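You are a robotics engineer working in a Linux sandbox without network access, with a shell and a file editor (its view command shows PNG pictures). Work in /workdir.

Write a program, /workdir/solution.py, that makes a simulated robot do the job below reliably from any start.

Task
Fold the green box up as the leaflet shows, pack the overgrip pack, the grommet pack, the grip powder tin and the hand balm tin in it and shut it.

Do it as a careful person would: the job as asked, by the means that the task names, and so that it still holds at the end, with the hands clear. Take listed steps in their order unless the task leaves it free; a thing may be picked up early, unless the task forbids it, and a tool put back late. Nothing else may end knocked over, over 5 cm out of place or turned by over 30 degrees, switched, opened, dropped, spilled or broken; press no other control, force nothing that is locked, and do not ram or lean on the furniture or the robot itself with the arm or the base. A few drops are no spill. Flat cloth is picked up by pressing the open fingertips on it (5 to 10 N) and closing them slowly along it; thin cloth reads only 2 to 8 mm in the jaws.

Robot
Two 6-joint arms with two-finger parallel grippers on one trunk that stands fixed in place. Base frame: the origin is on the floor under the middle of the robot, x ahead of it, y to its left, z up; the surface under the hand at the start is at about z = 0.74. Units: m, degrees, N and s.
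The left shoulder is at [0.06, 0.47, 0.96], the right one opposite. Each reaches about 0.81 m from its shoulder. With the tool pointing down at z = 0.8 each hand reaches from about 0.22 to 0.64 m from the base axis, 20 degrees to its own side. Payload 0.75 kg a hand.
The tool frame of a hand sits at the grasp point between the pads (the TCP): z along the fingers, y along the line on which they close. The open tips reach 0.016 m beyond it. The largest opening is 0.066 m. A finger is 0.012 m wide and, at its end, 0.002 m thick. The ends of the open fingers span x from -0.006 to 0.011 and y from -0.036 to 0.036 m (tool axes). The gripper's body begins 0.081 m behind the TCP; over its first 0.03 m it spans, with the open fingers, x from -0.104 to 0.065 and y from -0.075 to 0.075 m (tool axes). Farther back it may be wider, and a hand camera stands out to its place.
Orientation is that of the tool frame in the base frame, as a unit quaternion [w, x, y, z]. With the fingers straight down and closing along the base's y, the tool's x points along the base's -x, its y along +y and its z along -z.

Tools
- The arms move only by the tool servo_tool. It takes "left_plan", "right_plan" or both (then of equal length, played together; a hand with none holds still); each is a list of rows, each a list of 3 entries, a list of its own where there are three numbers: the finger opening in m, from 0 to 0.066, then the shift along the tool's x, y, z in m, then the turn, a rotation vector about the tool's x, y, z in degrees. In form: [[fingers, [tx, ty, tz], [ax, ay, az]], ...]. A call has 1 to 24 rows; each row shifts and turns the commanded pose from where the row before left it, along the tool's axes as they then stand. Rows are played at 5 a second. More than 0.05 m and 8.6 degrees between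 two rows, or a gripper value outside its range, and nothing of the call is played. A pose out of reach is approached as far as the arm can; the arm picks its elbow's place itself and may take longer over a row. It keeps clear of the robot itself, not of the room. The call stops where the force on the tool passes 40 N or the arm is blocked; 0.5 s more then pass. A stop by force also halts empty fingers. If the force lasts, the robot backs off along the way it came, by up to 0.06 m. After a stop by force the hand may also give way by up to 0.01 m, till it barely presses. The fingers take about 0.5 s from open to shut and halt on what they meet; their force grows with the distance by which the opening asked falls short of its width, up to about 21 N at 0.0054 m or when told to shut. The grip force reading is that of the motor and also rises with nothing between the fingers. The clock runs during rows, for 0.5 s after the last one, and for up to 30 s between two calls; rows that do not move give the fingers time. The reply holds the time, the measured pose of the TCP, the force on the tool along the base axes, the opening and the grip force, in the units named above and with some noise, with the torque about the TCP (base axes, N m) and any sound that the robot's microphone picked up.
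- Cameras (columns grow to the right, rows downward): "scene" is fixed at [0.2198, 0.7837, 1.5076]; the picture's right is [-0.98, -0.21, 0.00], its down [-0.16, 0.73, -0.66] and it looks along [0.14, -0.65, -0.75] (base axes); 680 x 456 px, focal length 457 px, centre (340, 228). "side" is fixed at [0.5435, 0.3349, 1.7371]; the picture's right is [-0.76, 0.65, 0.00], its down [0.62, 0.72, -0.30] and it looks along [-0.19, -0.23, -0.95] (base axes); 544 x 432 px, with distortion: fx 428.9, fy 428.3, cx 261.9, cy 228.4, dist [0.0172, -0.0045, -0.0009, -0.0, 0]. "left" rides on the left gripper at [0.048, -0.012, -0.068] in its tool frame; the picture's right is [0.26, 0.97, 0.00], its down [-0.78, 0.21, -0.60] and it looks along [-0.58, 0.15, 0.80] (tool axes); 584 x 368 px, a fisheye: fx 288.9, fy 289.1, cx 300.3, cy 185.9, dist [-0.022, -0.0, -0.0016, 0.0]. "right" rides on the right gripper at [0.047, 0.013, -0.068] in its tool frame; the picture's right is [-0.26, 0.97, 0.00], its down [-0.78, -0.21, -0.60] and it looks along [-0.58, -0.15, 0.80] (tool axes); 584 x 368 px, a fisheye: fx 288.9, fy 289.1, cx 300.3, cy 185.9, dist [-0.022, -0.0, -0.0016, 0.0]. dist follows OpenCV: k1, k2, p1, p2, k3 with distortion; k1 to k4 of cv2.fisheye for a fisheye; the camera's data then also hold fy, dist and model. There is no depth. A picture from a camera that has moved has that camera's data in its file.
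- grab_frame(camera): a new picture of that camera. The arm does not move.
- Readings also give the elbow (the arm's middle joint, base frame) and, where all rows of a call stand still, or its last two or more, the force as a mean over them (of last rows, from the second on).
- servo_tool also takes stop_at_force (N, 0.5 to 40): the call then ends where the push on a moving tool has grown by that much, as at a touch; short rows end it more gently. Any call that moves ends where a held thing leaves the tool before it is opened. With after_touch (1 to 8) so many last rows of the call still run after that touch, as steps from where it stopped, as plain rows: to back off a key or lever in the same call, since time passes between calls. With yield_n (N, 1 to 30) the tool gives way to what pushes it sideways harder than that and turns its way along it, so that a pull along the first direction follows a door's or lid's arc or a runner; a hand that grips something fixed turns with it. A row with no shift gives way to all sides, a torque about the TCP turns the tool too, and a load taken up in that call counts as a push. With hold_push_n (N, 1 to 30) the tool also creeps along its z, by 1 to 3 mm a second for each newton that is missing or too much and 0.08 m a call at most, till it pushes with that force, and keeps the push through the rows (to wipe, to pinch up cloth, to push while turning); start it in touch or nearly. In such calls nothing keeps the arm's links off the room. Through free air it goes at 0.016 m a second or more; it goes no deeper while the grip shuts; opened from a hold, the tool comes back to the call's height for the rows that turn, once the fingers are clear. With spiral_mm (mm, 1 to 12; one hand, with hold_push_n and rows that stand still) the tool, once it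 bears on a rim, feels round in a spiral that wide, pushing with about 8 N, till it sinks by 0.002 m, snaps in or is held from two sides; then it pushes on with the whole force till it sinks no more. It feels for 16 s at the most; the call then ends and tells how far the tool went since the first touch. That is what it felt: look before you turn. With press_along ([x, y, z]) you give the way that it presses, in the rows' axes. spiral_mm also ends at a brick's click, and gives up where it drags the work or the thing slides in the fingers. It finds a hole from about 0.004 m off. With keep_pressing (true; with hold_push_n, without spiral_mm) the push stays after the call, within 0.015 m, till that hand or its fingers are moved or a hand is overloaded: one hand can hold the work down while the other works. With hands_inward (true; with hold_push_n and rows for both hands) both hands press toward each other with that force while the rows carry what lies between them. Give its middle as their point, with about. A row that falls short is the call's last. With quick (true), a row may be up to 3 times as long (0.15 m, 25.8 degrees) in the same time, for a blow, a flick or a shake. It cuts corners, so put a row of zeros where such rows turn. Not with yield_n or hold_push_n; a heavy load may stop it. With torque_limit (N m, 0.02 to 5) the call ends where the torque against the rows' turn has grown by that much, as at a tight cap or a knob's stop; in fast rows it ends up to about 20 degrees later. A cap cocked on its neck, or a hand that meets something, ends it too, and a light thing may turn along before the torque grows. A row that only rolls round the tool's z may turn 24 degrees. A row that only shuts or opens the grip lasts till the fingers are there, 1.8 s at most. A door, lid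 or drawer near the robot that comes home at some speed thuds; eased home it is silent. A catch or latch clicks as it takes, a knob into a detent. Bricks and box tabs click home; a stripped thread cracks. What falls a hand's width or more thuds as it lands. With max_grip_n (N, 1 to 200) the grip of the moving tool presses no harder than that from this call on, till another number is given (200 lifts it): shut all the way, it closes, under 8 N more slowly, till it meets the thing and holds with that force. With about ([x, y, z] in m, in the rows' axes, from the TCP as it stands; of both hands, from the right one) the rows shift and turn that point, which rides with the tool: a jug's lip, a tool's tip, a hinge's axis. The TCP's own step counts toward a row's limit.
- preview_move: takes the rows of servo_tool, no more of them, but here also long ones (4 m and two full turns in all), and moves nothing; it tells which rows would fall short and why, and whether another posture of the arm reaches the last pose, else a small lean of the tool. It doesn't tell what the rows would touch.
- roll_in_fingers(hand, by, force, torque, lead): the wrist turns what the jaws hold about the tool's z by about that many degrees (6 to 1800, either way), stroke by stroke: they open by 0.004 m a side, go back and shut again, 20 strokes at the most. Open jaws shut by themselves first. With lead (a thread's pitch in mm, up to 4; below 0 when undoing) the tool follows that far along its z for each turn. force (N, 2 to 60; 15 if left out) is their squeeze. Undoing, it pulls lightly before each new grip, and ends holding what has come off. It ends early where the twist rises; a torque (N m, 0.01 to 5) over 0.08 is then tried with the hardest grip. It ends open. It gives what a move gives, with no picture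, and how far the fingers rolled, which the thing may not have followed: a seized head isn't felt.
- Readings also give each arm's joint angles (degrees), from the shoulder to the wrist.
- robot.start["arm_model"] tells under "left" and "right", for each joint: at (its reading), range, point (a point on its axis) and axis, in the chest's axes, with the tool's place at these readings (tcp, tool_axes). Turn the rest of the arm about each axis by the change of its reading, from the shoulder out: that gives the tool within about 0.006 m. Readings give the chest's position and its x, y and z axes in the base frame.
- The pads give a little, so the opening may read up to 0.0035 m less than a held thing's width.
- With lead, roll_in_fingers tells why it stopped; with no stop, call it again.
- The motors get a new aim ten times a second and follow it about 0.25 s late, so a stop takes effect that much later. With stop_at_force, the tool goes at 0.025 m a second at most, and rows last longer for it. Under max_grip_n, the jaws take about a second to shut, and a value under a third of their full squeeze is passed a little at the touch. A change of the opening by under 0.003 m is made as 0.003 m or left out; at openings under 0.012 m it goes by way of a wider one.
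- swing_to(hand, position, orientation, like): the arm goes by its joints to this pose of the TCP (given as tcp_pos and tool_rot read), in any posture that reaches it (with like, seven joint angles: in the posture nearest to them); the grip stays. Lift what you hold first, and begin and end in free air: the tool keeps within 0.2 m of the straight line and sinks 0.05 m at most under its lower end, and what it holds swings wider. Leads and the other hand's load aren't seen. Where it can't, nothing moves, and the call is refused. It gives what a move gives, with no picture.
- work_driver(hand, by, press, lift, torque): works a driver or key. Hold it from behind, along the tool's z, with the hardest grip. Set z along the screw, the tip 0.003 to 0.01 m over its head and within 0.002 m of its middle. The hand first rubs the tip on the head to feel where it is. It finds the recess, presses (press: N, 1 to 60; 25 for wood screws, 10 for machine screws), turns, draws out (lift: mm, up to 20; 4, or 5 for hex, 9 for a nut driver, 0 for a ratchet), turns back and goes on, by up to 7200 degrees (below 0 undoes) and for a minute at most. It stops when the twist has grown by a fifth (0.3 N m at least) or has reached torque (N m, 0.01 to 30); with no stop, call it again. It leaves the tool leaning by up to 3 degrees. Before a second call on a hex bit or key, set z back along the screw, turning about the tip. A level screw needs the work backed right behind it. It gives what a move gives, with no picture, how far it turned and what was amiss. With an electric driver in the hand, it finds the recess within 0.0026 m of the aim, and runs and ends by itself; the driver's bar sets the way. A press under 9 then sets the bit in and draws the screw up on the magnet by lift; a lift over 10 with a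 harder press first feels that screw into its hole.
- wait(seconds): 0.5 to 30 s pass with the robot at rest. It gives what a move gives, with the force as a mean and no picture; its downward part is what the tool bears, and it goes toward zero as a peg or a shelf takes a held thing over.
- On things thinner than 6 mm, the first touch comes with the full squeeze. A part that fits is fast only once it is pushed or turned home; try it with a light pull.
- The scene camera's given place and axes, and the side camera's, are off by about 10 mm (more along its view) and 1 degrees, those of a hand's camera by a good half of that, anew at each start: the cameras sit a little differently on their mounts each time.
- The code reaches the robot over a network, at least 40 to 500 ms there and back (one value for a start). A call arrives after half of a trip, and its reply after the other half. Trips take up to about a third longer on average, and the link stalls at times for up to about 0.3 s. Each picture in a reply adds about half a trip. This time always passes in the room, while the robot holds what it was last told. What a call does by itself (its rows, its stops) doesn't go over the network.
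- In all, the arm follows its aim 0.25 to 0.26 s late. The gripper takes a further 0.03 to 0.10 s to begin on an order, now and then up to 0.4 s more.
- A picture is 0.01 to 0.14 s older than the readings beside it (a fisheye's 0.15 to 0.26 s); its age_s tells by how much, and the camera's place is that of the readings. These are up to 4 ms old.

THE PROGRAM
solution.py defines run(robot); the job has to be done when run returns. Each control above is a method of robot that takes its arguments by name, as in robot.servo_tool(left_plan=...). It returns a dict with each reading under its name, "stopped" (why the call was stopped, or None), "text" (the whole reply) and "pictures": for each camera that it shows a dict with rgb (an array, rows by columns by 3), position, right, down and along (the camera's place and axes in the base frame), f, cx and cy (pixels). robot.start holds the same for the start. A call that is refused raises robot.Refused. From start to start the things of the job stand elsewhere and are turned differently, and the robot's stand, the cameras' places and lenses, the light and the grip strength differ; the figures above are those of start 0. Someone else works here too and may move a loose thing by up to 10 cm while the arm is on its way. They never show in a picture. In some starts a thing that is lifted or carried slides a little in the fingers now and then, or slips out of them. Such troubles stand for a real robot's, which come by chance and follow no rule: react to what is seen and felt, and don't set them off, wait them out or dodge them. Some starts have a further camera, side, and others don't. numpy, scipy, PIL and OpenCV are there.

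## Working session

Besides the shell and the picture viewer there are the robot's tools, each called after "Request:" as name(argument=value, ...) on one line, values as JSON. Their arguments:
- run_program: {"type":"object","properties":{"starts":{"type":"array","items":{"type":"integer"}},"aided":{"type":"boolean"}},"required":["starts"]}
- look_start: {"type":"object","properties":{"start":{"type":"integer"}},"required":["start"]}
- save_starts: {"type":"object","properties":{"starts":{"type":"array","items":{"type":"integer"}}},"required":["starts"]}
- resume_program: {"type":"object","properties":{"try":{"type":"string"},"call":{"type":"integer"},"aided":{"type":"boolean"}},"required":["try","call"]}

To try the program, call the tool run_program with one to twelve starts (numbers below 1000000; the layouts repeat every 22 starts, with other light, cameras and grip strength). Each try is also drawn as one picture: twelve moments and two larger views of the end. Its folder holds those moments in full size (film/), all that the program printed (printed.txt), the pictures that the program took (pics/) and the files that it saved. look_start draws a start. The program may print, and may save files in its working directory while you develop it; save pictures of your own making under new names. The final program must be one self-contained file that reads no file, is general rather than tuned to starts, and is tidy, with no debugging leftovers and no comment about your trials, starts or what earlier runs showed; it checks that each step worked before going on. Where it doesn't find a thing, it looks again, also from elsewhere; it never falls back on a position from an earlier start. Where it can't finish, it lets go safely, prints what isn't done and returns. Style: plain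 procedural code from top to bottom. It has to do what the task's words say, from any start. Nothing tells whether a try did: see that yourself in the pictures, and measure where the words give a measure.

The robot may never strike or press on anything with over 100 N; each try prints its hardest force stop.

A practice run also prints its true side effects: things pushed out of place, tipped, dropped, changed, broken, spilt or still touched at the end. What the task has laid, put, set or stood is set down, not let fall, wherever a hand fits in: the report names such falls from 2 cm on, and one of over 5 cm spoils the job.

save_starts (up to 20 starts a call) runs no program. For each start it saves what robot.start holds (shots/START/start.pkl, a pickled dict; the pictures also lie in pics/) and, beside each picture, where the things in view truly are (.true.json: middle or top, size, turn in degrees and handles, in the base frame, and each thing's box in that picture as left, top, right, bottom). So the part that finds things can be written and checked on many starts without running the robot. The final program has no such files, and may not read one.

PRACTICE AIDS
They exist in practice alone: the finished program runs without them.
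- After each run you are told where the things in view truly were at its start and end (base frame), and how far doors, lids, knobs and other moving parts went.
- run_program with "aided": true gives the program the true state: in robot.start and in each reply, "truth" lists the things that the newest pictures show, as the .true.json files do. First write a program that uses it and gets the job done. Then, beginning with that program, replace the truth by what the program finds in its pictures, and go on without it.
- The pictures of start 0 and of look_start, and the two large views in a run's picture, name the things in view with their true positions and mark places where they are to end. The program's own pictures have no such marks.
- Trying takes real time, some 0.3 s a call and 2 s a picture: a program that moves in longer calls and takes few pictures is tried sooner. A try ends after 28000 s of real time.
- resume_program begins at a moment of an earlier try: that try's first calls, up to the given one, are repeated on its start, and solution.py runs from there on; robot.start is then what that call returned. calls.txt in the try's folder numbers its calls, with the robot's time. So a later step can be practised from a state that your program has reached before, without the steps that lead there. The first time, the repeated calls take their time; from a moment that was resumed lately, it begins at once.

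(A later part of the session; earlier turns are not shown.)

```bash
cd /workdir && cat src/c_box.py src/d_see.py
```

```text
# ---------------------------------------------------------------- the box

# The flat blank in mm: x across it, y from the front wall to the lid, the floor's middle at 0.
# A panel: its parent, a point on its crease, the crease's axis, and its outline (anticlockwise).
def both_sides(half):
    return half + [(-x, y) for x, y in half[::-1]]


def mirrored(outline, sx, sy):
    return [(sx * x, sy * y) for x, y in outline[::sx * sy]]


SIDE = [(86.5, -73.3), (139.7, -73.3), (139.7, 73.3), (86.5, 73.3)]
EAR = [(137.8, 73.3), (137.8, 113), (128.3, 133.2), (89.5, 133.2), (89.5, 73.3)]
WING = [(82.5, 135.7), (94, 139.6), (104.4, 148.6), (112.9, 159.4), (120.3, 171.8), (127.2, 186),
        (127.2, 249), (82.5, 266.2)]
PANELS = {
    "floor": (None, (0, 0), Z, both_sides([(86.5, -76.5), (86.5, 76.5)])),
    "front wall": ("floor", (0, -76.5), -X, both_sides([(86, -129.5), (86, -76.5)])),
    "wall top": ("front wall", (0, -129.5), -X, both_sides([(83.7, -136.3), (83.7, -129.5)])),
    "inner wall": ("wall top", (0, -136.3), -X, both_sides([(81, -188.3), (83.7, -136.3)])),
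    "back wall": ("floor", (0, 76.5), X, both_sides([(86, 76.5), (86, 129.4)])),
    "lid": ("back wall", (0, 129.4), X, both_sides([(82.5, 129.4), (82.5, 272.5)])),
    "lid flap": ("lid", (0, 272.5), X, both_sides([(77.4, 272.5), (65.7, 317.6)])),
}
for flank, sx in (("left", -1), ("right", 1)):
    PANELS[flank + " side"] = ("floor", (86.5 * sx, 0), -sx * Y, mirrored(SIDE, sx, 1))
    PANELS[flank + " front ear"] = (flank + " side", (0, -73.3), -X, mirrored(EAR, sx, -1))
    PANELS[flank + " back ear"] = (flank + " side", (0, 73.3), X, mirrored(EAR, sx, 1))
    PANELS[flank + " lid wing"] = ("lid", (82.5 * sx, 0), -sx * Y, mirrored(WING, sx, 1))
CREASES = list(PANELS)[1:]
CARD = 0.003

# The goods: size and place in the box in mm, and hue in degrees (none for white).
GOODS = {"overgrip pack": ((56, 40, 21), (-30, 30), 280), "grommet pack": ((47, 35, 20), (30, 28), 220),
         "grip powder tin": ((44, 44, 20), (-30, -27), 50), "hand balm tin": ((40, 40, 20), (30, -25), None)}

# The estimate S["x"], with covariance S["P"]: the box's x, y and heading, its creases' angles, for
# each arm its joints' offsets and give, its stand and its camera's mount, and the fixed cameras.
PART = {"box": slice(0, 3), "creases": slice(3, 17), "left": slice(17, 41), "right": slice(41, 65),
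        "scene": slice(65, 71), "side": slice(71, 77), "jitter": slice(77, 83)}
INDEX = {name: 3 + i for i, name in enumerate(CREASES)}
ARM_DOUBT = ([1.5] * 6 + [1e-4, 0.04, 0.08, 0.3, 0.3, 1e-4] + [0.004] * 3 + [0.4] * 3
             + [0.005] * 3 + [0.4] * 3)
CAMERA_DOUBT = [0.012] * 3 + [1.0] * 3
JITTER = [0.0005] * 3 + [0.1] * 3


def box_axes():
    return turn(Z * S["x"][2])


def at(x, y, z):
    """Base-frame place of a point given in mm in the box's axes, z from the table."""
    return np.r_[S["x"][:2], TABLE] + box_axes() @ [x, y, z] / 1000


def in_box(point):
    return (np.asarray(point) - at(0, 0, 0)) @ box_axes() * 1000


def angle(crease):
    return S["x"][INDEX[crease]]


def panel_frames(x):
    """For each panel the (origin, axes) that take points of the flat blank to the base frame."""
    frames = {"floor": (np.array([x[0], x[1], TABLE + CARD / 2]), turn(Z * x[2]))}
    for name in CREASES:
        parent, point, axis, _ = PANELS[name]
        origin, R = frames[parent]
        pivot = np.r_[point, 0] / 1000
        folded = R @ turn(axis * x[INDEX[name]])
        frames[name] = (origin + R @ pivot - folded @ pivot, folded)
    return frames


def loosen(index, doubt):
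    """Admit that parts of the estimate may have changed a little."""
    index = np.arange(len(S["x"]))[index]
    S["P"][index, index] += np.square(doubt)


def forget(index, doubt, value=None):
    """Begin anew with parts of the estimate."""
    S["P"][index], S["P"][:, index] = 0, 0
    loosen(index, doubt)
    if value is not None:
        S["x"][index] = value


# ---------------------------------------------------------------- seeing

def rim_points():
    """Points along the panels' edges: panel's number, place in the flat blank, outward way, whether cut."""
    rims = []
    for number, (name, (_, _, _, outline)) in enumerate(PANELS.items()):
        corners = np.array(outline, float)
        for a, b in zip(corners, np.roll(corners, -1, 0)):
            length = np.linalg.norm(b - a)
            out = np.array([b[1] - a[1], a[0] - b[0]]) / length
            for t in np.linspace(3 / length, 1 - 3 / length, int(length / 4)):
                p = a + t * (b - a)
                if name == "inner wall" and out[1] < -0.9 and 28 < abs(p[0]) < 68:
                    if not 34 < abs(p[0]) < 62:
                        continue
                    p = p + 3 * out
                beyond = tuple(p + 0.5 * out)
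                cut = all(cv2.pointPolygonTest(np.float32(o), beyond, False) < 0 for _, _, _, o in PANELS.values())
                rims.append((number, np.r_[p, 0] / 1000, np.r_[out, 0], cut))
    return [np.array(column) for column in zip(*rims)]


RIM_PANEL, RIM_AT, RIM_OUT, RIM_CUT = rim_points()


def mount(hand, x):
    """The hand camera's place and axes in the tool frame."""
    p, R = S[hand]["mount"]
    c = x[PART[hand]]
    return p + c[18:21], turn(c[21:24]) @ R


def camera_pose(pic, x=None):
    x = S["x"] if x is None else x
    name = pic["name"]
    if name in HANDS:
        (p, R), (mp, mR) = true_pose(name, pic["q"][name], x), mount(name, x)
        p, R, c = p + R @ mp, R @ mR, x[PART["jitter"]]
    else:
        (p, R), c = given_pose(pic), x[PART[name]]
    return p + c[:3], turn(c[3:]) @ R


def tagged(pic, name):
    return dict(pic, name=name, rgb=np.float32(pic["rgb"]), q={hand: S[hand]["q"] for hand in HANDS},
                opening={hand: S[hand]["opening"] for hand in HANDS})


def picture(name):
    if name in HANDS:
        take_readings(S["robot"].wait(seconds=0.5))
    return tagged(S["robot"].grab_frame(camera=name)["pictures"][name], name)


def greenness(rgb):
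    return (rgb[..., 1] - np.maximum(rgb[..., 0], rgb[..., 2] * 0.95)) / (rgb[..., 1] + rgb[..., 0] + 10.0)


def cross_cuts(pic, pose, points, along, out, reach):
    """Colours across edges, every half pixel from inside out, and pixels moved per metre of the point."""
    uv = project(pic, pose, points)
    slopes = np.stack([project(pic, pose, points + 1e-5 * e) - uv for e in np.eye(3)], -1) / 1e-5
    normal = unit(np.einsum("nij,nj->ni", slopes, along))[:, ::-1] * [1, -1]
    normal *= np.where(np.einsum("ni,nij,nj->n", normal, slopes, out) < 0, -1, 1)[:, None]
    steps = np.arange(-reach - 5, reach + 5.1, 0.5)
    colours = sample(pic["rgb"], uv[:, None] + normal[:, None] * steps[:, None])
    return colours, np.einsum("ni,nij->nj", normal, slopes)


def strongest(rise, allowed, least):
    """Offset, in pixels, of the best allowed peak in each cut, and whether there is one."""
    middle = rise.shape[1] // 2
    offsets = (np.arange(rise.shape[1]) - middle) / 2
    before, after = np.roll(rise, 1, 1), np.roll(rise, -1, 1)
    peaks = allowed & (rise >= before) & (rise >= after) & (rise > least) & (abs(offsets) <= offsets[-1] - 5)
    best = (np.arange(len(rise)), (rise * peaks / (1 + 2 * (offsets / offsets[-1]) ** 2)).argmax(1))
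    fine = 0.25 * (before - after)[best] / ((before - 2 * rise + after)[best] - 1e-9)
    return offsets[best[1]] + fine, peaks[best]


def finger_edges(pic, x, reach):
    """Misses between the fingers' modelled and seen outlines, and their slopes by the estimate."""
    hand = pic["name"]
    half = pic["opening"][hand] * 500
    lines = []
    for side in (-1, 1):
        for start, way, lengths, out in (
                ((-0.8, half - 0.1, 15.3), (-0.365, 0.101, -1), np.arange(2, 56, 3), -X),
                ((8.8, half + 2.4, 15.3), (0.201, 0.428, -1), np.arange(3, 46, 3), X),
                ((-0.8, half - 0.1, 15.3), (1, 0, 0), np.arange(2, 8.1, 1.5), Z)):
            start, way = np.array(start) * [1, side, 1], np.array(way) * [1, side, 1]
            lines += [((start + s * way) / 1000, way, out) for s in lengths]
    points, along, out = map(np.array, zip(*lines))
    pose = mount(hand, x)
    colours, pull = cross_cuts(pic, pose, points, along, out, reach)
    light = colours[..., 1]
    allowed = (np.roll(light, 8, 1) < 80) & (np.roll(light, -8, 1) > 65)
    miss, found = strongest(gaussian_filter1d(light, 1.5, axis=1, order=1), allowed, 3)
    H = np.zeros((len(points), len(x)))
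    H[:, PART[hand]][:, 18:] = -np.c_[pull, np.radians(np.cross(points - pose[0], pull))]
    return miss[found], H[found]


def camera_slopes(pic, x):
    """Shift and turn of the camera for a change in each part of the estimate."""
    p, R = camera_pose(pic, x)
    slopes = np.zeros((6, len(x)))
    for i in np.r_[PART[pic["name"]], PART["jitter"]]:
        p1, R1 = camera_pose(pic, x + 1e-4 * (np.arange(len(x)) == i))
        slopes[:, i] = np.r_[p1 - p, turn_of(R1 @ R.T)] / 1e-4
    return slopes


def first_hit(frames, eye, points):
    """How far along the way from the eye to each rim point, as a part of it, another panel is met."""
    nearest = np.full(len(points), np.inf)
    for number, (name, (_, _, _, outline)) in enumerate(PANELS.items()):
        origin, axes = frames[name]
        start, way = (eye - origin) @ axes, (points - eye) @ axes
        t = -start[2] / (way[:, 2] + 1e-12)
        corners = np.array(outline) / 1000
        outward = (np.roll(corners, -1, 0) - corners)[:, ::-1] * [1, -1]
        inside = ((start[:2] + t[:, None] * way[:, :2]) @ outward.T < (corners * outward).sum(1)).all(1)
        nearest = np.where(inside & (t > 0) & (RIM_PANEL != number), np.minimum(nearest, t), nearest)
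    return nearest


def find_rims(pic, x, reach):
    """Where the green ends at the card's modelled edges: which should show, which do, and how far off."""
    pose, frames = camera_pose(pic, x), panel_frames(x)
    origins, axes = (np.array([frames[name][i] for name in PANELS])[RIM_PANEL] for i in (0, 1))
    points = origins + np.einsum("nij,nj->ni", axes, RIM_AT)
    out = np.einsum("nij,nj->ni", axes, RIM_OUT)
    sight, distance = unit(pose[0] - points), np.linalg.norm(pose[0] - points, axis=1)
    facing, edge_on = (axes[:, :, 2] * sight).sum(1), (out * sight).sum(1)
    face = axes[:, :, 2] * np.sign(facing)[:, None]
    across = unit(out * abs(facing)[:, None] - face * edge_on[:, None])
    points = points + face * CARD / 2
    pixel = distance / pic["f"]
    behind = first_hit(frames, pose[0], points + across * (CARD + 1.5 * pixel)[:, None])
    shown = np.where(np.isinf(behind), abs(facing) > 0.15, RIM_CUT & (behind > 1) & (CARD * edge_on > 3 * pixel))
    shown &= first_hit(frames, pose[0], points) > 1
    colours, pull = cross_cuts(pic, pose, points, np.cross(out, face), across, reach)
    green, red = greenness(colours), colours[..., 0]
    allowed = (np.roll(green, 7, 1) > 0.07) & (np.roll(green, -5, 1) < 0.03) & (np.roll(red, -5, 1) > 75)
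    miss, found = strongest(gaussian_filter1d(red - colours[..., 1], 1.5, axis=1, order=1), allowed, 0.8)
    shown &= ((green > 0.07) | (red > 75))[:, 2 * reach + 4:2 * reach + 17].all(1) | found
    return shown, shown & found, miss, points, pull


def box_edges(pic, x, reach):
    """Misses between the card's modelled and seen edges, and their slopes by the estimate."""
    shown, found, miss, points, pull = find_rims(pic, x, reach)
    frames = panel_frames(x)
    H = -np.c_[pull, np.radians(np.cross(points - camera_pose(pic, x)[0], pull))] @ pic["slopes"]
    H[:, :2] = pull[:, :2]
    for number, name in enumerate(PANELS):
        on = RIM_PANEL == number
        while name:
            parent, point, axis, _ = PANELS[name]
            origin, R = frames[name]
            motion = np.cross(R @ axis, points[on] - origin - R @ np.r_[point, 0] / 1000)
            H[on, INDEX.get(name, 2)] = np.radians((motion * pull[on]).sum(1))
            name = parent
    known = ~H[:, np.diag(S["P"]) > 400].any(1)
    pic["agreement"] = (found & known & (abs(miss) < 2)).sum(), (shown & known).sum()
    return miss[found & known], H[found & known]


def fit(pics, edges, reaches):
    """Correct the estimate so that modelled edges fall on seen ones."""
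    forget(PART["jitter"], JITTER, 0)
    for pic in pics:
        pic["slopes"] = camera_slopes(pic, S["x"])
    root = np.linalg.cholesky(S["P"])
    u = np.zeros(len(root))
    for reach in reaches:
        miss, H = map(np.concatenate, zip(*[edges(pic, S["x"] + root @ u, reach) for pic in pics]))
        H = H @ root
        wanted = miss + H @ u
        for width in (reach, reach / 2, reach / 4, reach / 5, reach / 5):
            weight = 1 / (1 + ((wanted - H @ u) / width) ** 2) / max(1, reach / 5) ** 2
            knowledge = np.eye(len(u)) + H.T @ (H * weight[:, None])
            u = np.linalg.solve(knowledge, H.T @ (weight * wanted))
    S["x"] = S["x"] + root @ u
    S["P"] = root @ np.linalg.solve(knowledge, root.T)


def agreement(pics):
    """The share of the card's edges that the last fit found where they should be."""
    found, shown = np.sum([pic["agreement"] for pic in pics], 0)
    return found / (shown + 15)


def search_box(pics, spread, turns):
    """Put the box, in its present shape, where it covers the most green and the least bare table."""
    frames = panel_frames(np.r_[0, 0, 0, S["x"][3:]])
    spots = np.array([frames[name][0] + frames[name][1] @ np.r_[0.7 * np.array(corner) + 0.3 * np.mean(outline, 0), 0] / 1000
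                      for name, (_, _, _, outline) in PANELS.items() for corner in outline])
    steps = np.arange(-spread, spread, 0.008)
    places = np.stack(np.meshgrid(S["x"][0] + steps, S["x"][1] + steps, [0]), -1).reshape(-1, 1, 3)
    headings = S["x"][2] + np.arange(-turns, turns + 1, 3)
    scores = np.zeros((len(headings), len(places)))
    for pic in pics:
        green = greenness(pic["rgb"])
        votes = np.float32(green > 0.07) - ((green < 0.03) & (pic["rgb"][..., 0] > 100))
        for score, heading in zip(scores, headings):
            score += sample(votes, project(pic, camera_pose(pic), places + spots @ turn(Z * heading).T)).sum(1)
    i, j = np.unravel_index(scores.argmax(), scores.shape)
    forget(PART["box"], [0.02, 0.02, 5], [*places[j, 0, :2], headings[i]])


def search_crease(crease, pics):
    """Set a crease to the angle at which the most edges show as they should."""
    def score(value):
        x = S["x"].copy()
        x[INDEX[crease]] = value
        rims = [find_rims(pic, x, 6) for pic in pics]
        return sum((found / (1 + (miss / 3) ** 2) - 0.35 * shown).sum() for shown, found, miss, _, _ in rims)

    forget(INDEX[crease], 4, max(np.arange(-15, 121, 2.5), key=score))


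def locate(pics, creases):
    """Fit the box to fixed cameras' pictures and, last, a hand's; the creases named may be at any angle."""
    loosen(PART["creases"], np.minimum(3, 0.05 * abs(S["x"][PART["creases"]])))
    for crease in creases:
        forget(INDEX[crease], 30)
    for views, reaches in ((pics[:-1], (16, 10, 6, 3)), (pics, (12, 6, 4))):
        forget(PART["box"], [0.01, 0.01, 3])
        fit(views, box_edges, reaches)
    for crease in creases:
        search_crease(crease, pics)
    for views, reaches in ((pics, (12, 6, 3)), (pics[-1:], (5, 3))):
        loosen(PART["box"], [0.001, 0.001, 0.1])
        fit(views, box_edges, reaches)


def begin(robot):
    S.clear()
    S.update(robot=robot, left={}, right={}, x=np.zeros(83))
    S["P"] = np.diag([0.03, 0.03, 5] + [0.05] * 14 + ARM_DOUBT * 2 + CAMERA_DOUBT * 2 + JITTER) ** 2
    S["fixed"] = [name for name in ("scene", "side") if name in robot.start["pictures"]]
    take_readings(robot.start)
    for hand in HANDS:
        (p, R), (cp, cR) = forward(hand, S[hand]["q"]), given_pose(robot.start["pictures"][hand])
        S[hand]["mount"] = (R.T @ (cp - p), R.T @ cR)
        restart_command(hand, 0.008, 0.008)
```

```bash
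cd /workdir && cat src/e_util.py src/f_fold.py
```

```text
# ---------------------------------------------------------------- basic moves

def attitude(heading, pitch=0.0, roll=0.0, twist=0.0):
    """Tool axes: pointing down, then pitched towards a heading and rolled (fingertips to its left)."""
    return turn(Z * heading) @ turn(X * roll) @ turn(-Y * pitch) @ turn(Z * twist) @ DOWN


def bearing(hand, point):
    return atan(*(point - SHOULDER[hand])[1::-1])


def tool(lean_x, lean_y, twist=0.0):
    """Tool axes on the box: fingertips leaning towards its x and y, closing along its y but for the twist."""
    return box_axes() @ turn(X * lean_y) @ turn(-Y * lean_x) @ turn(Z * twist) @ DOWN


def finger(point, axes, side, gap, push=(0, 0, 0)):
    """The aim that puts the inner edge of one fingertip (0: the middle between both) at a point of the box."""
    return at(*point) - side * axes[:, 1] * gap / 2000, axes, gap / 1000, box_axes() @ push


def easiest(hand, aims_for, choices, spare=2):
    """The first of the choices whose aims the hand reaches with ease, else the best."""
    return max(choices, key=lambda choice: min(spare, *[room(hand, aim) for aim in aims_for(choice)]))


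def hover(hand, point, pitch=0.0, roll=0.0, twist=0.0):
    """The open hand's aim at a point, or as near to it as the arm reaches with ease."""
    heading = bearing(hand, point)

    def aim_at(shift):
        return point + shift * turn(Z * heading)[:, 0], attitude(heading, pitch, roll, twist), OPEN, 0 * Z

    return aim_at(easiest(hand, lambda shift: [aim_at(shift)], sorted(np.arange(-0.3, 0.2, 0.02), key=abs), 5))


def raised(aim, height, opening=None):
    return aim[0] + Z * height / 1000, aim[1], aim[2] if opening is None else opening / 1000, np.zeros(3)


def fly(hand, aim, height):
    """Rise to a height in mm over the table, cross to above the aim and come down to it."""
    here = S[hand]["aim"]
    up, over = (raised(a, max(0, height - in_box(a[0])[2])) for a in (here, aim))
    midway = sum(joints_for(hand, a[0] - a[1] @ TIP, a[1]) for a in (up, over)) / 2
    move(hand, up, ((up[0] + over[0]) / 2, true_pose(hand, midway)[1]), over, step=0.035)
    if over[0][2] > aim[0][2]:
        move(hand, raised(aim, 0), step=0.02)


def pause(seconds):
    take_readings(S["robot"].wait(seconds=seconds))


def lift_off(hand, height=40):
    move(hand, raised(S[hand]["aim"], 3), raised(S[hand]["aim"], height), step=0.015)


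def recover(hand):
    """After a setback: let go, draw the hand back and up, and find its command again."""
    tip, axes = tip_pose(hand)
    move(hand, (tip + 0.004 * Z, axes, OPEN, 0 * Z), (tip - 0.03 * axes[:, 2],), (tip - 0.05 * axes[:, 2] + 0.05 * Z,),
         step=0.01, free=False)
    swing(hand, *tip_pose(hand))


# ---------------------------------------------------------------- folding

FLANK = {-1: "left", 1: "right"}

# Where the fingers straddle each small panel: a point on its crease, its way out and its length.
SET = 0.655      # the share of a fold, beyond 12 degrees, that a crease keeps
STRADDLE = {"lid flap": ((0, 272.5), Y, 45.1), "inner wall": ((0, -136.3), -Y, 52.0)}
for sx, flank in FLANK.items():
    STRADDLE[flank + " side"] = ((86.5 * sx, 0), sx * X, 53.2)
    STRADDLE[flank + " lid wing"] = ((82.5 * sx, 217), sx * X, 44.7)


def straddle(root, out, back, tilt, gap, force=0):
    """The aim with one fingertip on the card behind a crease and the other out beyond the panel."""
    def aim_at(lean, back, tilt, gap, force):
        axes = tool(0, 0, -90 * abs(out[0])) @ turn(Y * lean)
        side = np.sign(axes[:, 1] @ box_axes() @ out)
        point = np.r_[root, 3 + 2.4 * sin(max(tilt, 0)) + 4.8 * abs(sin(lean))] - back * out
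        return finger(point, turn(box_axes() @ np.cross(out, Z) * tilt) @ axes, -side, min(66, gap), -force * Z)

    lean = easiest("left", lambda lean: [aim_at(lean, 5, a, 60, 20) for a in (0, 45)], (0, -8, 8, -16, 16))
    return aim_at(lean, back, tilt, gap, force)


def grip_force(hand):
    return S["reply"][hand + "_finger_force"]


def land(hand, aim):
    """Come down onto the card and build up the aim's push."""
    fly(hand, raised(aim, 8), 75)
    move(hand, raised(aim, 0), between(raised(aim, 0), aim, 0.5), aim, step=0.003, free=False)


def within_reach(aims):
    return [aim for aim in aims if room("left", aim) > -1]


def pry(crease):
    """Pin the card with one finger, press the other on a panel's edge and rock the hand to raise it."""
    (root, out, length), rest = STRADDLE[crease], max(0, slope(crease))
    reach = length * (cos(rest) - 0.1 * sin(rest))
    back = min(12, 62.5 - reach)
    land("left", straddle(root, out, back, -2, back + reach + 6, 22))
    steps = [(-2, 0), (-2, 4.5), (-2, 4.5), (0, 4.5), (2, 4.5), (4, 7.5)] + [(tilt, 7.5) for tilt in range(6, 45, 4)]
    move("left", *within_reach([straddle(root, out, back, tilt, back + reach - squeeze, 22) for tilt, squeeze in steps]),
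         step=0.002, free=False)
    tell('rocked', 'left'); shot('rocked')
    pause(2)
    tip, axes, opening, push = S["left"]["aim"]
    move("left", (tip + axes[:, 1] * np.sign(axes[2, 1]) * (OPEN - opening) / 2, axes, OPEN, push / 2), step=0.004, free=False)
    lift_off("left", 25)


def upright(crease):
    """Pin the card with one finger and draw a half-raised panel upright with the other."""
    root, out, _ = STRADDLE[crease]
    back, steps = (14, [(0, 32), (0, 19)]) if crease == "inner wall" else (11, [(0, 32), (10, 14), (26, 12)])
    land("left", straddle(root, out, back, 0, 66, 18))
    move("left", *[straddle(root, out, back, tilt, gap, 18) for tilt, gap in steps], step=0.002, free=False)
    pause(2)
    tell('upright', 'left')
    move("left", straddle(root, out, back, 0, 55 if crease == "inner wall" else 36, 10), step=0.004, free=False)
    lift_off("left", 16)


def bend(crease, most, pose=None):
    """Pinch an upright panel and bend it over so far that it stays up; then tow the blank by it, if asked."""
    root, out, length = STRADDLE[crease]

    def aim_at(a, force=0, tilt=48):
        point = np.r_[root, 1.5] + (length - 15) * (cos(a) * out + sin(a) * Z)
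        return finger(point, straddle(root, out, 0, min(tilt, a - 84), 0)[1], 0, 0, -force * Z)

    tilt = easiest("left", lambda tilt: [aim_at(most, 15, tilt)], (48, 43, 38, 33, 28))
    around = raised(straddle(root, out, 13, 0, 44), length - 20)
    if np.linalg.norm(S["left"]["aim"][0] - around[0]) > 0.03:
        fly("left", around, 75)
    move("left", around, aim_at(84), aim_at(84), free=False)
    tell('pinched', 'left')
    move("left", *[aim_at(a, 4, tilt) for a in np.linspace(90, 86 + tilt, 6)], step=0.005, free=False)
    tell('tilted', 'left')
    move("left", *[aim_at(a, 11, tilt) for a in np.linspace(90 + tilt, most, 6)], step=0.004, free=False, max_grip_n=8)
    pause(5)
    tell('bent', 'left'); shot('bent', (90 * abs(out[0]), 10, .4))
    move("left", *[aim_at(a, 0, tilt) for a in np.linspace(most, 90, 7)], step=0.006, free=False, max_grip_n=200)
    if pose is not None:
        drag("left", pose)
    around = raised(straddle(root, out, 15, 0, 30), length - 16)
    move("left", around, around, raised(around, 35), step=0.015)


def slope(crease):
    return angle(crease) + angle("wall top") * (crease == "inner wall")


def fold(crease, least, most=135, pose=None):
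    """Work a panel's crease until it stands by itself at the least angle or more."""
    for _ in range(9):
        if slope(crease) >= least:
            return
        try:
            if slope(crease) < 24:
                pry(crease)
            else:
                if slope(crease) < 58:
                    upright(crease)
                if most:
                    bend(crease, most, pose)
        except Setback as e:
            print(e)
            recover("left")
        look(); tell('rest')
    raise RuntimeError(f"the {crease} does not come up")


def drag(hand, pose):
    """Slide the box, held by one hand, to another place on the table."""
    tip, axes, opening, push = S[hand]["aim"]
    grip, own, start, aims = in_box(tip), box_axes().T @ axes, S["x"][:3].copy(), []
    for t in np.linspace(0.2, 1, 5):
        S["x"][:3] = start + t * (pose - start)
        aims.append((at(*grip), box_axes() @ own, opening, push))
    move(hand, *aims, step=0.008, free=False)


# A finger's sweeps round an ear: the ear's angle, and the hand's twist, opening, lean and tilt.
FIRST_SWEEP = np.array([(-15, 90, 66, 18, 2), (33, 90, 25, 18, 2), (50, 65, 16, 18, 2), (62, 45, 20, 14, 2),
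                        (95, 30, 28, 5, 2), (108, 20, 33, 0, 2), (132, 10, 46, 0, 2)]).T
SECOND_SWEEP = np.array([(42, 146, 65, 14, 3), (70, 136, 46, 14, 3), (100, 112, 31, 14, 6), (125, 78, 37, 14, 12),
                         (145, 63, 58, 14, 18), (156, 56, 66, 14, 20)]).T


def turn_ear(sx, sy, most):
    """Pin the card beside an ear with one finger, and sweep the ear in with the other like a pair of compasses."""
    rest = angle(ear_name(sx, sy))
    second = rest > 48
    sweep = SECOND_SWEEP if second else FIRST_SWEEP
    pin = (11, 60) if second else (39, 119)
    flip = -1 if second and sx * sy > 0 else 1

    def aim_at(a, force=16):
        twist, gap, lean, tilt = (np.interp(a, sweep[0], row) for row in sweep[1:])
        axes = tool(0, 0, twist * sx * sy) @ turn(X * tilt * sy) @ turn(Y * (lean * sx - 4 * flip)) * [flip, flip, 1]
        return finger((pin[0] * sx, pin[1] * sy, 4), axes, sy * flip, gap, -force * Z)

    land("left", aim_at(rest - 22))
    for aa in np.array_split(np.linspace(rest - 10, most, 20), 4):
        move("left", *[aim_at(a) for a in aa], step=0.006, free=False)
        tell(f'ear {aa[-1]:.0f}', 'left'); shot('ear', (-60, 40, .45))
    pause(4)
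    move("left", *[aim_at(a, 10) for a in np.linspace(most, SET * (most - 12) - 8, 10)], step=0.006, free=False)
    lift_off("left", 70)
    look(); tell('rest')


def square_side(sx):
    """Draw a side back upright after the ears have pushed it out."""
    root, out, _ = STRADDLE[FLANK[sx] + " side"]
    land("left", straddle(root, out, 25, 0, 62, 14))
    move("left", *[straddle(root, out, 25, 0, gap, 14) for gap in (17, 17, 17, 36)], step=0.003, free=False)
    lift_off("left", 70)
    look(); tell('squared')


def stand_by():
    """Take the right hand up and out of the left one's way."""
    fly("right", (np.array([0.33, -0.17, TABLE + 0.13]), attitude(65, 20), OPEN, 0 * Z), 110)


def fold_ears():
    for most in (112, 156):
        for sx, sy in ((-1, 1), (1, -1), (-1, -1), (1, 1)):
            turn_ear(sx, sy, most)


def ear_name(sx, sy):
    return FLANK[sx] + (" back ear" if sy > 0 else " front ear")
```

```bash
cd /workdir && cat src/g_lock.py src/h_pack.py src/i_shut.py
```

```text
# ---------------------------------------------------------------- the front wall

def on_panel(panel, x, reach, *angles, off=3.5):
    """Place, in the box's axes, of a point on a panel's outside when the creases that lead to it stand so."""
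    state, name = S["x"].copy(), panel
    for value in angles[::-1]:
        state[INDEX[name]], name = value, PANELS[name][0]
    origin, axes = panel_frames(state)[panel]
    crease = PANELS[panel][1][1]
    return in_box(origin + axes @ [x, crease + reach * np.sign(crease), -off] / 1000)


def prod(point, push=(0, 0, 0), gap=0, aside=-10):
    """The aim of the right hand that reaches in from the front, one finger above the other."""
    span = np.linalg.norm((at(*point) - SHOULDER["right"])[:2])
    pitch = np.interp(span, (0.5, 0.6, 0.66, 0.74), (27, 36, 44, 55))
    return finger(point, attitude(bearing("right", at(*point)) + aside, pitch, 0, -90), -1, gap, push)


def raise_front():
    """Pin the floor, and plough the front wall up with the right hand until the inner wall lies level under it."""
    def plough(wall, inner, reach, force):
        push = force * np.array([0, sin(wall + inner), cos(wall + inner)])
        return prod(on_panel("inner wall", -56, reach, wall, 9, inner), push)

    land("left", finger((0, 25, 3.5), tool(0, -20), 0, 0, -20 * Z))
    fly("right", prod((-56, -195, 15)), 70)
    stages = ((0, 10, 36, 0), (3, 44, 15, 2), (20, 48, 11, 3), (38, 48, 11, 3), (56, 48, 11, 3), (74, 48, 13, 3), (86, 50, 20, 3), (90, 75, 22, 5))
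    move("right", *[plough(*stage) for stage in stages], step=0.006, free=False)
    tell('roof', 'right'); shot('pl', (180, 10, .4))


def roll_inner():
    """Roll the inner wall down with the left hand, then press on the fold with the right one until the tabs click."""
    def roller(y, z, gap, force=0):
        return finger((52, y, z), tool(-5, 0), 1, gap, -force * Z)

    lift_off("left", 75)
    move("left", roller(-20, 80, 45), roller(-52, 75, 45))
    move("left", roller(-52, 54, 45, 4), step=0.006, free=False)
    tell('both', 'left'); shot('both', (-30, 30, .5))
    move("right", prod((-56, -58, 76)), prod((-60, -80, 85)))
    move("left", *[roller(*a, 6) for a in ((-52, 46, 34), (-55, 36, 24), (-61, 28, 16), (-66, 20, 11), (-68, 13, 8))], step=0.003, free=False)
    tell('rolled', 'left'); shot('roll', (180, 10, .3))
    S["x"][:2] = at(0, in_box(tip_pose("left")[0])[1] + 73, 0)[:2]
    move("right", prod((-50, -61, 76)), prod((-50, -61, 64)), step=0.008)
    for force in (20, 24, 27, 30, 33, 36):
        if S["clicks"] >= 2:
            break
        with suppress(Setback):
            play({"right": track_through("right", [prod((-50, -61, 56), (0, force / 5, -force))] * 4, 0.002),
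                  "left": track_through("left", [roller(-68, 18 - 0.3 * force, 8, 6)], 0.001)}, free=False)
        tell(f'press {force}', 'right')
    move("right", prod((-50, -58, 62)), prod((-50, -55, 80)), step=0.004, free=False)
    tell('released', 'right')
    move("right", prod((-56, -110, 100)))
    move("left", roller(-73, 13, 0), roller(-73, 13, 0), free=False)
    stand_by()
    drag("left", pose_for(92, 0.11, 0.36))
    move("left", roller(-45, 15, 56), roller(-45, 15, 56), roller(-45, 75, 56), step=0.015)
    look(); tell('rolled')


# ---------------------------------------------------------------- packing

def grasp(hand, name):
    """The open hand's aim round one of the goods, across its width."""
    place, heading = S["goods"][name]
    turns = range(0, 360, 30 if "tin" in name else 180)
    headings = sorted((heading + t for t in turns), key=lambda h: abs(wrap(h - bearing(hand, place))))
    choices = [(h, pitch, roll) for roll in (0, 8, -8, 14, -14) for pitch in (8, 0, 16, 24, 32, 40) for h in headings]

    def aim_at(choice):
        return place + 0.007 * Z, attitude(*choice), OPEN, 0 * Z

    return aim_at(easiest(hand, lambda choice: [aim_at(choice), raised(aim_at(choice), 70)], choices))


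def berth(hand, slot, most):
    """The aim that sets a held thing on the box's floor, with the hand pitched no more than it has to be."""
    def aim_at(pitch):
        return finger((*slot, 10), tool(0, pitch, 90) if hand == "right" else tool(0, -pitch, -90), 0, 0)

    return aim_at(easiest(hand, lambda pitch: [aim_at(pitch)], range(0, most + 1, 2), 0))


def pick(hand, name):
    width = GOODS[name][0][1]
    around = raised(grasp(hand, name), 0, min(66, width + 22))
    fly(hand, around, 80)
    shut = raised(around, 0, 0)
    move(hand, *[shut] * 7, free=False, max_grip_n=8)
    tell('gripped', hand)
    move(hand, raised(shut, 5), raised(shut, 35), step=0.012, free=False)
    if abs(S[hand]["opening"] * 1000 - width) > 6:
        raise Setback(f"the {name} is not in the hand")


def set_down(hand, name, aim):
    fly(hand, raised(aim, 14), 80 if hand == "right" else 0)
    move(hand, aim, step=0.003, free=False)
    loose = raised(aim, 0, S[hand]["opening"] * 1000 + 9)
    move(hand, loose, loose, (loose[0] - 0.03 * loose[1][:, 2],), (loose[0] - 0.03 * loose[1][:, 2] + 0.05 * Z,), step=0.01, max_grip_n=200)
    tell('put', hand)
    see_goods(); print(name, vs(in_box(S["goods"][name][0])), round(wrap(S["goods"][name][1] - S["x"][2], 180)))


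def pack():
    see_goods()
    for name, (_, slot, _) in GOODS.items():
        clear("left")
        pick("right", name)
        aim = berth("right", slot, 22 if slot[1] > 0 else 30)
        if room("right", aim) > -1:
            set_down("right", name, aim)
        else:
            set_down("right", name, berth("right", (slot[0], -18), 32))
            clear("right")
            pick("left", name)
            set_down("left", name, berth("left", slot, 10))


def clear(hand):
    """Take a hand up and out of the other one's way."""
    place = (0.36, 0.38, TABLE + 0.14) if hand == "left" else (0.33, -0.17, TABLE + 0.14)
    fly(hand, hover(hand, np.array(place)), 110)


# ---------------------------------------------------------------- the lid

def from_behind(point, push=(0, 0, 0), gap=0):
    """The aim of the left hand that reaches in from behind the box, its fingers side by side."""
    return finger(point, tool(0, -42, -90), 0, gap, push)


def set_back_wall():
    """Lift the lid by its flap so far that the back wall stays half raised."""
    def pinching(wall, lid, flap, gap=0):
        return finger(on_panel("lid flap", 20, 30, wall, lid, flap, off=0), tool(0, wall + lid + flap - 90), 0, gap)

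    fly("left", pinching(0, 0, 72, 40), 90)
    move("left", pinching(0, 0, 72), pinching(0, 0, 72), free=False)
    move("left", pinching(15, 9, 60), pinching(38, 10, 50), pinching(60, 10, 42), pinching(80, 10, 36), step=0.012, free=False)
    pause(2)
    tell('lifted', 'left')
    move("left", pinching(62, 5, 48), pinching(42, 2, 60), pinching(42, 2, 60, 50), pinching(42, 2, 60, 50), step=0.012, free=False)
    lift_off("left", 45)
    tell('set')


def raise_lid():
    """Hold the box by a side, push the lid upright, and bring it over with its front edge between the fingers."""
    def on_lid(wall, lid, lean, gap=42):
        return finger(on_panel("lid", 42, 120, wall, lid, off=3), tool(0, -lean), 1, gap)

    hold = finger((-86, -36, 41), tool(0, 39, 90), 0, 0, -6 * Z)
    fly("right", raised(hold, 0, 30), 90)
    move("right", raised(hold, 0), raised(hold, 0), hold, free=False)
    tell('hold', 'right')
    set_back_wall()
    move("left", (at(42, 290, 190), None, 0), (at(42, 300, 75), tool(0, -68)), (at(42, 232, 60),))
    for stage in (32, 2, 72, 0), (50, 4, 72, 0), (68, 7, 72, 0), (86, 9, 76, 0), (86, 9, 76, 46), (88, 10, 50, 46):
        move("left", on_lid(*stage), step=0.012, free=False)
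        tell('up', 'left')
    move("right", raised(hold, 0), raised(hold, 0, 24), raised(hold, 0, 24), (at(-86, -64, 72),), (at(-86, -125, 85),), step=0.012)
    for stage in (90, 18, 40), (90, 30, 28), (90, 43, 16), (90, 56, 6), (90, 56, 36):
        move("left", on_lid(*stage), step=0.008, free=False)
        peek(); tell('up', 'left')
    shot('lid', (180, 10, .4), at_=(0, 0, .08))


def tuck_flap():
    """Back the box with the left hand, and guide the flap in behind the front wall with the right one."""
    def guide(lid, flap, force, gap=55):
        facing = 70 + lid + flap
        return prod(on_panel("lid flap", -35, 26, 90, lid, flap), (0, -force * sin(facing), force * cos(facing)), gap, 10)

    move("right", prod((-35, -130, 150), gap=55, aside=10), raised(guide(54, 66, 0), 16))
    move("right", guide(54, 80, 2), guide(56, 88, 3, 44), step=0.004, free=False)
    peek(); tell('taken', 'right'); shot('lid', (180, 10, .4), at_=(0, 0, .08))
    move("left", (at(35, 30, 150),), from_behind((0, 90, 130), gap=60), from_behind((-35, 110, 48), gap=60))
    move("left", from_behind((-35, 82, 44), -2 * Y, 60), step=0.005, free=False)
    tell('backed', 'left'); shot('lid', (180, 10, .4), at_=(0, 0, .08))
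    for stage in (62, 94, 3, 34), (66, 105, 4, 33), (71, 105, 4, 33), (77, 104, 4, 35):
        move("right", guide(*stage), step=0.004, free=False)
        peek(); tell(f'{stage}', 'right', 'left')
    shot('flap', (180, 10, .4), at_=(0, 0, .08))
    tip, axes, opening, _ = S["right"]["aim"]
    x, y, z = in_box(tip + axes[:, 1] * opening / 2)
    steep = turn(axes[:, 0] * 20) @ axes
    move("right", finger((x, y, z), steep, 1, 46, -2 * Z), finger((x, y, z - 4), steep, 1, 66, -2 * Z), step=0.003, free=False)
    peek(); tell('let go', 'right'); shot('flap', (180, 10, .4), at_=(0, 0, .08))
    for z in (62, 56):
        move("right", finger((x, y - 4, z), steep, 1, 66, -4 * Z), step=0.003, free=False)
        peek(); tell('press', 'right')
    pause(6)
    tell('pressed', 'right'); shot('flap', (180, 10, .4), at_=(0, 0, .08))
    move("left", from_behind((-35, 110, 50), gap=60), from_behind((-35, 120, 120), gap=60), step=0.015)
    lift_off("right", 80)
    look(); tell('shut')
    pause(20); look(); tell('later')
```

```bash
cd /workdir && for f in dev/x1.py dev/y1.py dev/y2.py dev/y3.py dev/y4.py dev/y5.py dev/y8.py dev/r0.py dev/r1.py dev/r2.py dev/dbg.py replay.py; do echo "#### $f"; cat $f; done
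```

```text
#### dev/x1.py
def setup(robot):
    begin(robot)
    pics=[tagged(p,n) for n,p in robot.start['pictures'].items()]
    print([fit(p,finger_edges,(40,25,12,6,3,3)) for p in pics if p['name'] in HANDS])
    S['x'][:3]=find_blank(pics)[1]
    print([fit(p,box_edges,(25,15,8,4,3)) for p in pics])
    for h in HANDS: swing(h,forward(h,S[h]['q'])[0],DOWN)
    for h,o,sg in(('left','right',1),('right','left',-1)):
        move(o,([0.3,-sg*0.42,1.0],attitude(sg*15)),step=0.04)
        for (x,y,z),pitch,roll,tw in(((0,110,110),-5,0,-70),((-30,100,80),25,10,-30),((-30,80,90),0,0,70),((-20,120,80),35,-10,50),((0,100,70),5,0,0)):
            fly(h,hover(h,at(x,sg*y,z),pitch+5*(sg<0),sg*roll,sg*tw),0); pic=picture(h); n=fit(pic,finger_edges,(4,3)),fit(pic,box_edges,(25,12,6,3,3))
    print(S['x'][:3]*[1000,1000,1])
    LAY=pickle.load(open('/workdir/layouts.pkl','rb')); i=min(range(22),key=lambda i:np.linalg.norm((np.r_[LAY[i]['green box']['centre'][:2],LAY[i]['green box']['yaw']]-true_box())*[1,1,.002]))
    for n,t in LAY[i].items(): TRUTH.setdefault(n,t)
    S['edge']={0:.175,1:.21,2:.25,3:.21,4:.19,5:.215,6:.24,7:.21,8:.19,9:.19,10:.25,11:.19,12:.285,13:.17,14:.175,15:.215,16:.24,17:.24,18:.24,19:.18,20:.195,21:.18}[i]
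    S['bias']=S['x'][:3]-true_box(); print('bias',S['bias']*[1000,1000,1]); save('cal')
#### dev/y1.py
def look(*a,**k):
    if not LOCAL: S['robot'].grab_frame(camera='side' if 'side' in S['fixed'] else 'scene')
    cheat()
def pose_for(front,least,cx=.39):
    t=TRUTH['goods board']; R=turn(Z*t['yaw']); e=EDGE[SIM.startno%22] if LOCAL else S['edge']
    pts=np.array([t['centre']+R@[a,b,0] for a in np.linspace(-.075,.075,9) for b in np.linspace(-.12,.12,13)])
    for cy in np.arange(least,.4,.005):
        yaw=-8
        b=(pts-[cx,cy,0])@turn(Z*yaw)*1000
        if not((abs(b[:,0])<100)&(b[:,1]>-front)).any(): return np.array([cx,cy,yaw])+S['bias']
def first():
    move('right',([.3,-.35,.98],))
    fold('right side',74,135,pose_for(215,.2)); save('A')
    fold('left side',74); save('sides')
def ears():
    fold_ears()
    save('ears')
def run(robot):
    local_begin(robot); first(); ears(); roll_front(); save('locked')
def see_goods():
    look(); S['goods']={n:(np.array(TRUTH[n]['centre'])-Z*GOODS[n][0][2]/2000+np.r_[S['bias'][:2],0],TRUTH[n]['yaw']) for n in GOODS}
#### dev/y2.py
def run(robot):
    local_begin(robot); first(); ears(); fold('inner wall',22); save('inner'); roll_front(); stand_by(); save('locked')
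#### dev/y3.py
def setmu(mu):
    for n in PANELS: SIM.m.geom_friction[SIM.m.geom(n).id,0]=mu
def run(robot):
    load(robot,'ears2.pkl'); setmu(.5); SIM.M[1]=SIM.M[2]*1.12
    fold('inner wall',32,0); save('inner'); roll_front(); stand_by(); save('locked')
#### dev/y4.py
def place(pose,**tops):
    """put the blank at a pose with creases folded to given max angles and released"""
    inv={v:k for k,v in SHORT.items()}; d=SIM.d; a=SIM.m.joint('box').qposadr[0]
    d.qpos[a:a+7]=[pose[0],pose[1],.7415,cos(pose[2]/2),0,0,sin(pose[2]/2)]
    for k,t in tops.items():
        for n in ({'S':['LS','RS'],'FE':['LFE','RFE'],'BE':['LBE','RBE'],'W':['LW','RW']}.get(k,[k])):
            i=CREASES.index(inv[n]); SIM.top[i]=t; SIM.rest[i]=.605*(t-15); d.qpos[SIM.cq[i]]=np.radians(SIM.rest[i]+(t-SIM.rest[i])/9)
    SIM.run(.3); TRUTH.update(truth_of(SIM.reply())); cheat()
def run(robot):
    local_begin(robot); move('right',([.3,-.35,.98],))
    p=pose_for(215,.2); p[0]=.37
    for _ in range(2): place(p,**eval(os.environ.get('C','dict(S=145,FE=150,BE=150,I=70,T=15)'))); tell('placed')
    raise_front(); roll_inner(); save('locked')
#### dev/y5.py
def run(robot):
    load(robot,'locked.pkl')
    for c in ('right lid wing','left lid wing'): fold(c,90,164)
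    fold('lid flap',50,0); save('wings')
#### dev/y8.py
def run(robot):
    load(robot,"wings.pkl"); pack(); save('packed'); raise_lid(); tuck_flap()
#### dev/r0.py
def look():
    for c in S['fixed']+['left']: S['robot'].grab_frame(camera=c)
    cheat()
#### dev/r1.py
def look():
    for c in S['fixed']+['left']: S['robot'].grab_frame(camera=c)
    cheat()
def run(robot):
    setup(robot); first(); ears(); fold('inner wall',22); save('inner'); roll_front(); stand_by(); save('locked')
#### dev/r2.py
def run(robot):
    load(robot,'/workdir/runs/046_start0/packed.pkl')
    raise_lid(); [S['robot'].grab_frame(camera=c) for c in ('scene','side','right')]; tuck_flap()
#### dev/dbg.py
import pickle, sys, os
np.set_printoptions(precision=1,suppress=True,linewidth=200)
SHORT={'front wall':'F','wall top':'T','inner wall':'I','back wall':'B','lid':'Lid','lid flap':'Fl','left side':'LS','right side':'RS','left front ear':'LFE','left back ear':'LBE','right front ear':'RFE','right back ear':'RBE','left lid wing':'LW','right lid wing':'RW'}
TRUTH={}; LOG=[]; LOCAL=False; TOLD={}
def truth_of(reply):
    return {t['name'].replace('green box ',''):t for t in reply.get('truth') or []}
def shot(*a,**k): pass
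def vs(v,f='%.0f'): return ','.join(f%x for x in v)
def tell(tag,*hands):
    T=TRUTH; b=T['green box']; now={SHORT[n]:T[n]['now'] for n in SHORT if n in T}
    now.update(x=b['centre'][0]*1000,y=b['centre'][1]*1000,yaw=b['yaw'],tilt=b['tilt'])
    s=' '.join(f"{n}={v:.0f}" for n,v in now.items() if abs(v-TOLD.get(n,0))>1.2); TOLD.update({n:v for n,v in now.items() if abs(v-TOLD.get(n,0))>1.2})
    for h in hands: s+=f" |{h[0]} miss {vs(in_box(tip_pose(h)[0])-in_box(S[h]['aim'][0]))} g{S[h]['opening']*1000:.0f}/{S['reply'][h+'_finger_force']:.0f}"+('' if LOCAL else f" F {vs(S['reply'][h+'_contact_force']@box_axes())}")
    if LOCAL:
        if hands: s+=' |'+' '.join(f"{SHORT.get(a,a)}/{SHORT.get(b,b)}:{np.linalg.norm(w):.0f}".replace('left finger','L').replace('right finger','R') for (a,b),w in SIM.contacts().items() if np.linalg.norm(w)>.6 and ('table' not in(a,b) or 'finger' in a+b))
        if SIM.notes: s+=f' !!{SIM.notes}'.replace('np.float64',''); SIM.notes={}
    print(f"[{S['reply']['t']:.0f}] {tag}: {s}",S['reply']['stopped'] or '',[v for k,v in S['reply'].items() if 'sound' in k or 'heard' in k] or '')
class Counting:
    def __init__(s,r): s.r=r; s.start=r.start; s.Refused=r.Refused; TRUTH.clear(); TOLD.clear(); TRUTH.update(truth_of(r.start))
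    def __getattr__(s,n):
        f=getattr(s.r,n)
        def g(**k):
            v=f(**k); S['calls']=S.get('calls',0)+1
            if v.get('truth'): TRUTH.update(truth_of(v))
            if not LOCAL: LOG.append(dict({k:x for k,x in v.items() if k!='pictures'},call=S['calls'],tool=n,camera=k.get('camera'),x=S['x'].copy(),cmd={h:S[h].get('command') for h in HANDS},aim={h:S[h].get('aim') for h in HANDS},lead={h:S[h].get('lead') for h in HANDS}))
            return v
        return g
def save(name):
    S['truth']=dict(TRUTH)
    if LOCAL: pickle.dump(({k:v for k,v in S.items() if k!='robot'},SIM.state()),open(f'/workdir/st/{name}_{SIM.startno}.pkl','wb'))
    else: pickle.dump({k:v for k,v in S.items() if k!='robot'},open(name+'.pkl','wb')); print('saved',name,'call',S.get('calls'))
def load(robot,path):
    S.clear()
    if LOCAL: s,b=pickle.load(open(f'/workdir/st/{os.path.basename(path)[:-4]}_{SIM.startno}.pkl','rb')); SIM.restore(b); S.update(s)
    else: S.update(pickle.load(open(path,'rb')))
    S['robot']=robot; TRUTH.update(S.get('truth',{})); TRUTH.update(truth_of(S['reply']))
def quiet(f):
    def g(robot):
        try: f(Counting(robot))
        except Exception:
            import traceback; print(traceback.format_exc()[-400:])
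        pickle.dump(LOG,open('log.pkl','wb'))
        pass
    return g
def true_box(): b=TRUTH['green box']; return np.r_[b['centre'][:2],b['yaw']]
def local_begin(robot):
    S.clear(); S.update(robot=robot,left={},right={},x=np.zeros(83),P=np.eye(83)*1e-8,fixed=[]); take_readings(robot.start)
    for h in HANDS: restart_command(h,0.008,0.008)
    S['bias']=np.zeros(3); cheat()
    for h in HANDS: swing(h,*tip_pose(h))
def cheat():
    S['x'][:3]=true_box()+S['bias']+(SIM.rng.normal(0,1,3)*[5e-4,5e-4,.15] if LOCAL else 0)
    for n in CREASES:
        if n in TRUTH: S['x'][INDEX[n]]=TRUTH[n]['now']
def tell_reach(h,track):
    a=min(track,key=lambda a:room(h,a)); print('REACH',h,vs(in_box(a[0])),'q',vs(joints_for(h,a[0]-a[1]@TIP,a[1])))
def where(word):
    for i in range(SIM.d.ncon):
        c=SIM.d.contact[i]; n=[SIM.m.geom(g).name for g in c.geom]
        if any(word in x for x in n): print('   ',n,vs(in_box(c.pos)),'n',vs(c.frame[:3]@box_axes(),'%.2f'),'d %.1f'%(c.dist*1000))
def peek():
    if not LOCAL: S['robot'].grab_frame(camera='scene')
#### replay.py
"""replay.py state.pkl run [run...] : re-run the vision on the looks of logged runs"""
import os; os.environ['OMP_NUM_THREADS']=os.environ['OPENBLAS_NUM_THREADS']='1'
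exec(open('/workdir/off.py').read())
def overlay(pic,sc=1):
    shown,found,miss,pts,_=find_rims(pic,S['x'],3); im=cv2.resize(np.uint8(pic['rgb'][...,::-1]),None,fx=sc,fy=sc)
    for uv,f in zip(project(pic,camera_pose(pic),pts[shown]),found[shown]): cv2.circle(im,tuple(np.int32(np.clip((uv+.5)*sc,-9,9999))),1,(255,255,0) if f else (0,0,255),-1)
    return im
def looks(run):
    L=pickle.load(open(f'runs/{run}/log.pkl','rb')); files=sorted(glob.glob(f'runs/{run}/pics/*.png'),key=lambda f:int(os.path.basename(f).split('_')[0])); files=[f for f in files if '/000_' not in f]
    G=[r for r in L if r['tool']=='grab_frame']
    if [r['camera'] for r in G]!=[f[:-4].split('_')[-1] for f in files]: print('MISMATCH',len(G),len(files)); files=files[-len(G):]
    group=[]; k=0
    for r in L+[dict(tool='end')]:
        if r['tool']=='grab_frame':
            take_readings(r); TRUTH.update(truth_of(r)); p=json.load(open(files[k][:-4]+'.json')); p['rgb']=cv2.imread(files[k])[...,::-1]; group.append(tagged(p,r['camera'])); k+=1; last=r
        elif r['tool']!='wait':
            if group: yield last['call'],group
            group=[]; TRUTH.update(truth_of(r))
if __name__=='__main__':
    S.update(pickle.load(open(sys.argv[1],'rb'))); TRUTH.update(S['truth']); ims=[]; show=eval(os.environ.get('SHOW','()'))
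    for run in sys.argv[2:]:
        for call,pics in looks(run):
            if call<=S['calls'] or len(pics)<2: continue
            if os.environ.get('ONE'): pics=[p for p in pics if p['name']!='side']
            ch=[n for n in CREASES if abs(TRUTH[n]['now']-angle(n))>7 and n!='wall top']; t=time.time()
            d0=true_box()+S['bias']-S['x'][:3]
            if np.linalg.norm(d0[:2])>.04 or abs(d0[2])>12: search_box(pics[:-1],.16,42); print('  search',vs((true_box()+S['bias']-S['x'][:3])*[1e3,1e3,1]))
            locate(pics,ch)
            print(call,'moved',vs(d0*[1e3,1e3,1]),'err',vs((S['x'][:3]-true_box()-S['bias'])*[1e3,1e3,1],'%.1f'),' '.join('%d/%d'%p['agreement'] for p in pics),' '.join(f"{SHORT[n]}={angle(n):.0f}({TRUTH[n]['now']:.0f})" for n in CREASES if n in ch or abs(angle(n)-TRUTH[n]['now'])>2.5),f'{time.time()-t:.1f}s')
            if call in show: ims+=[overlay(p) for p in pics]
    if ims: grid(ims,3)
```

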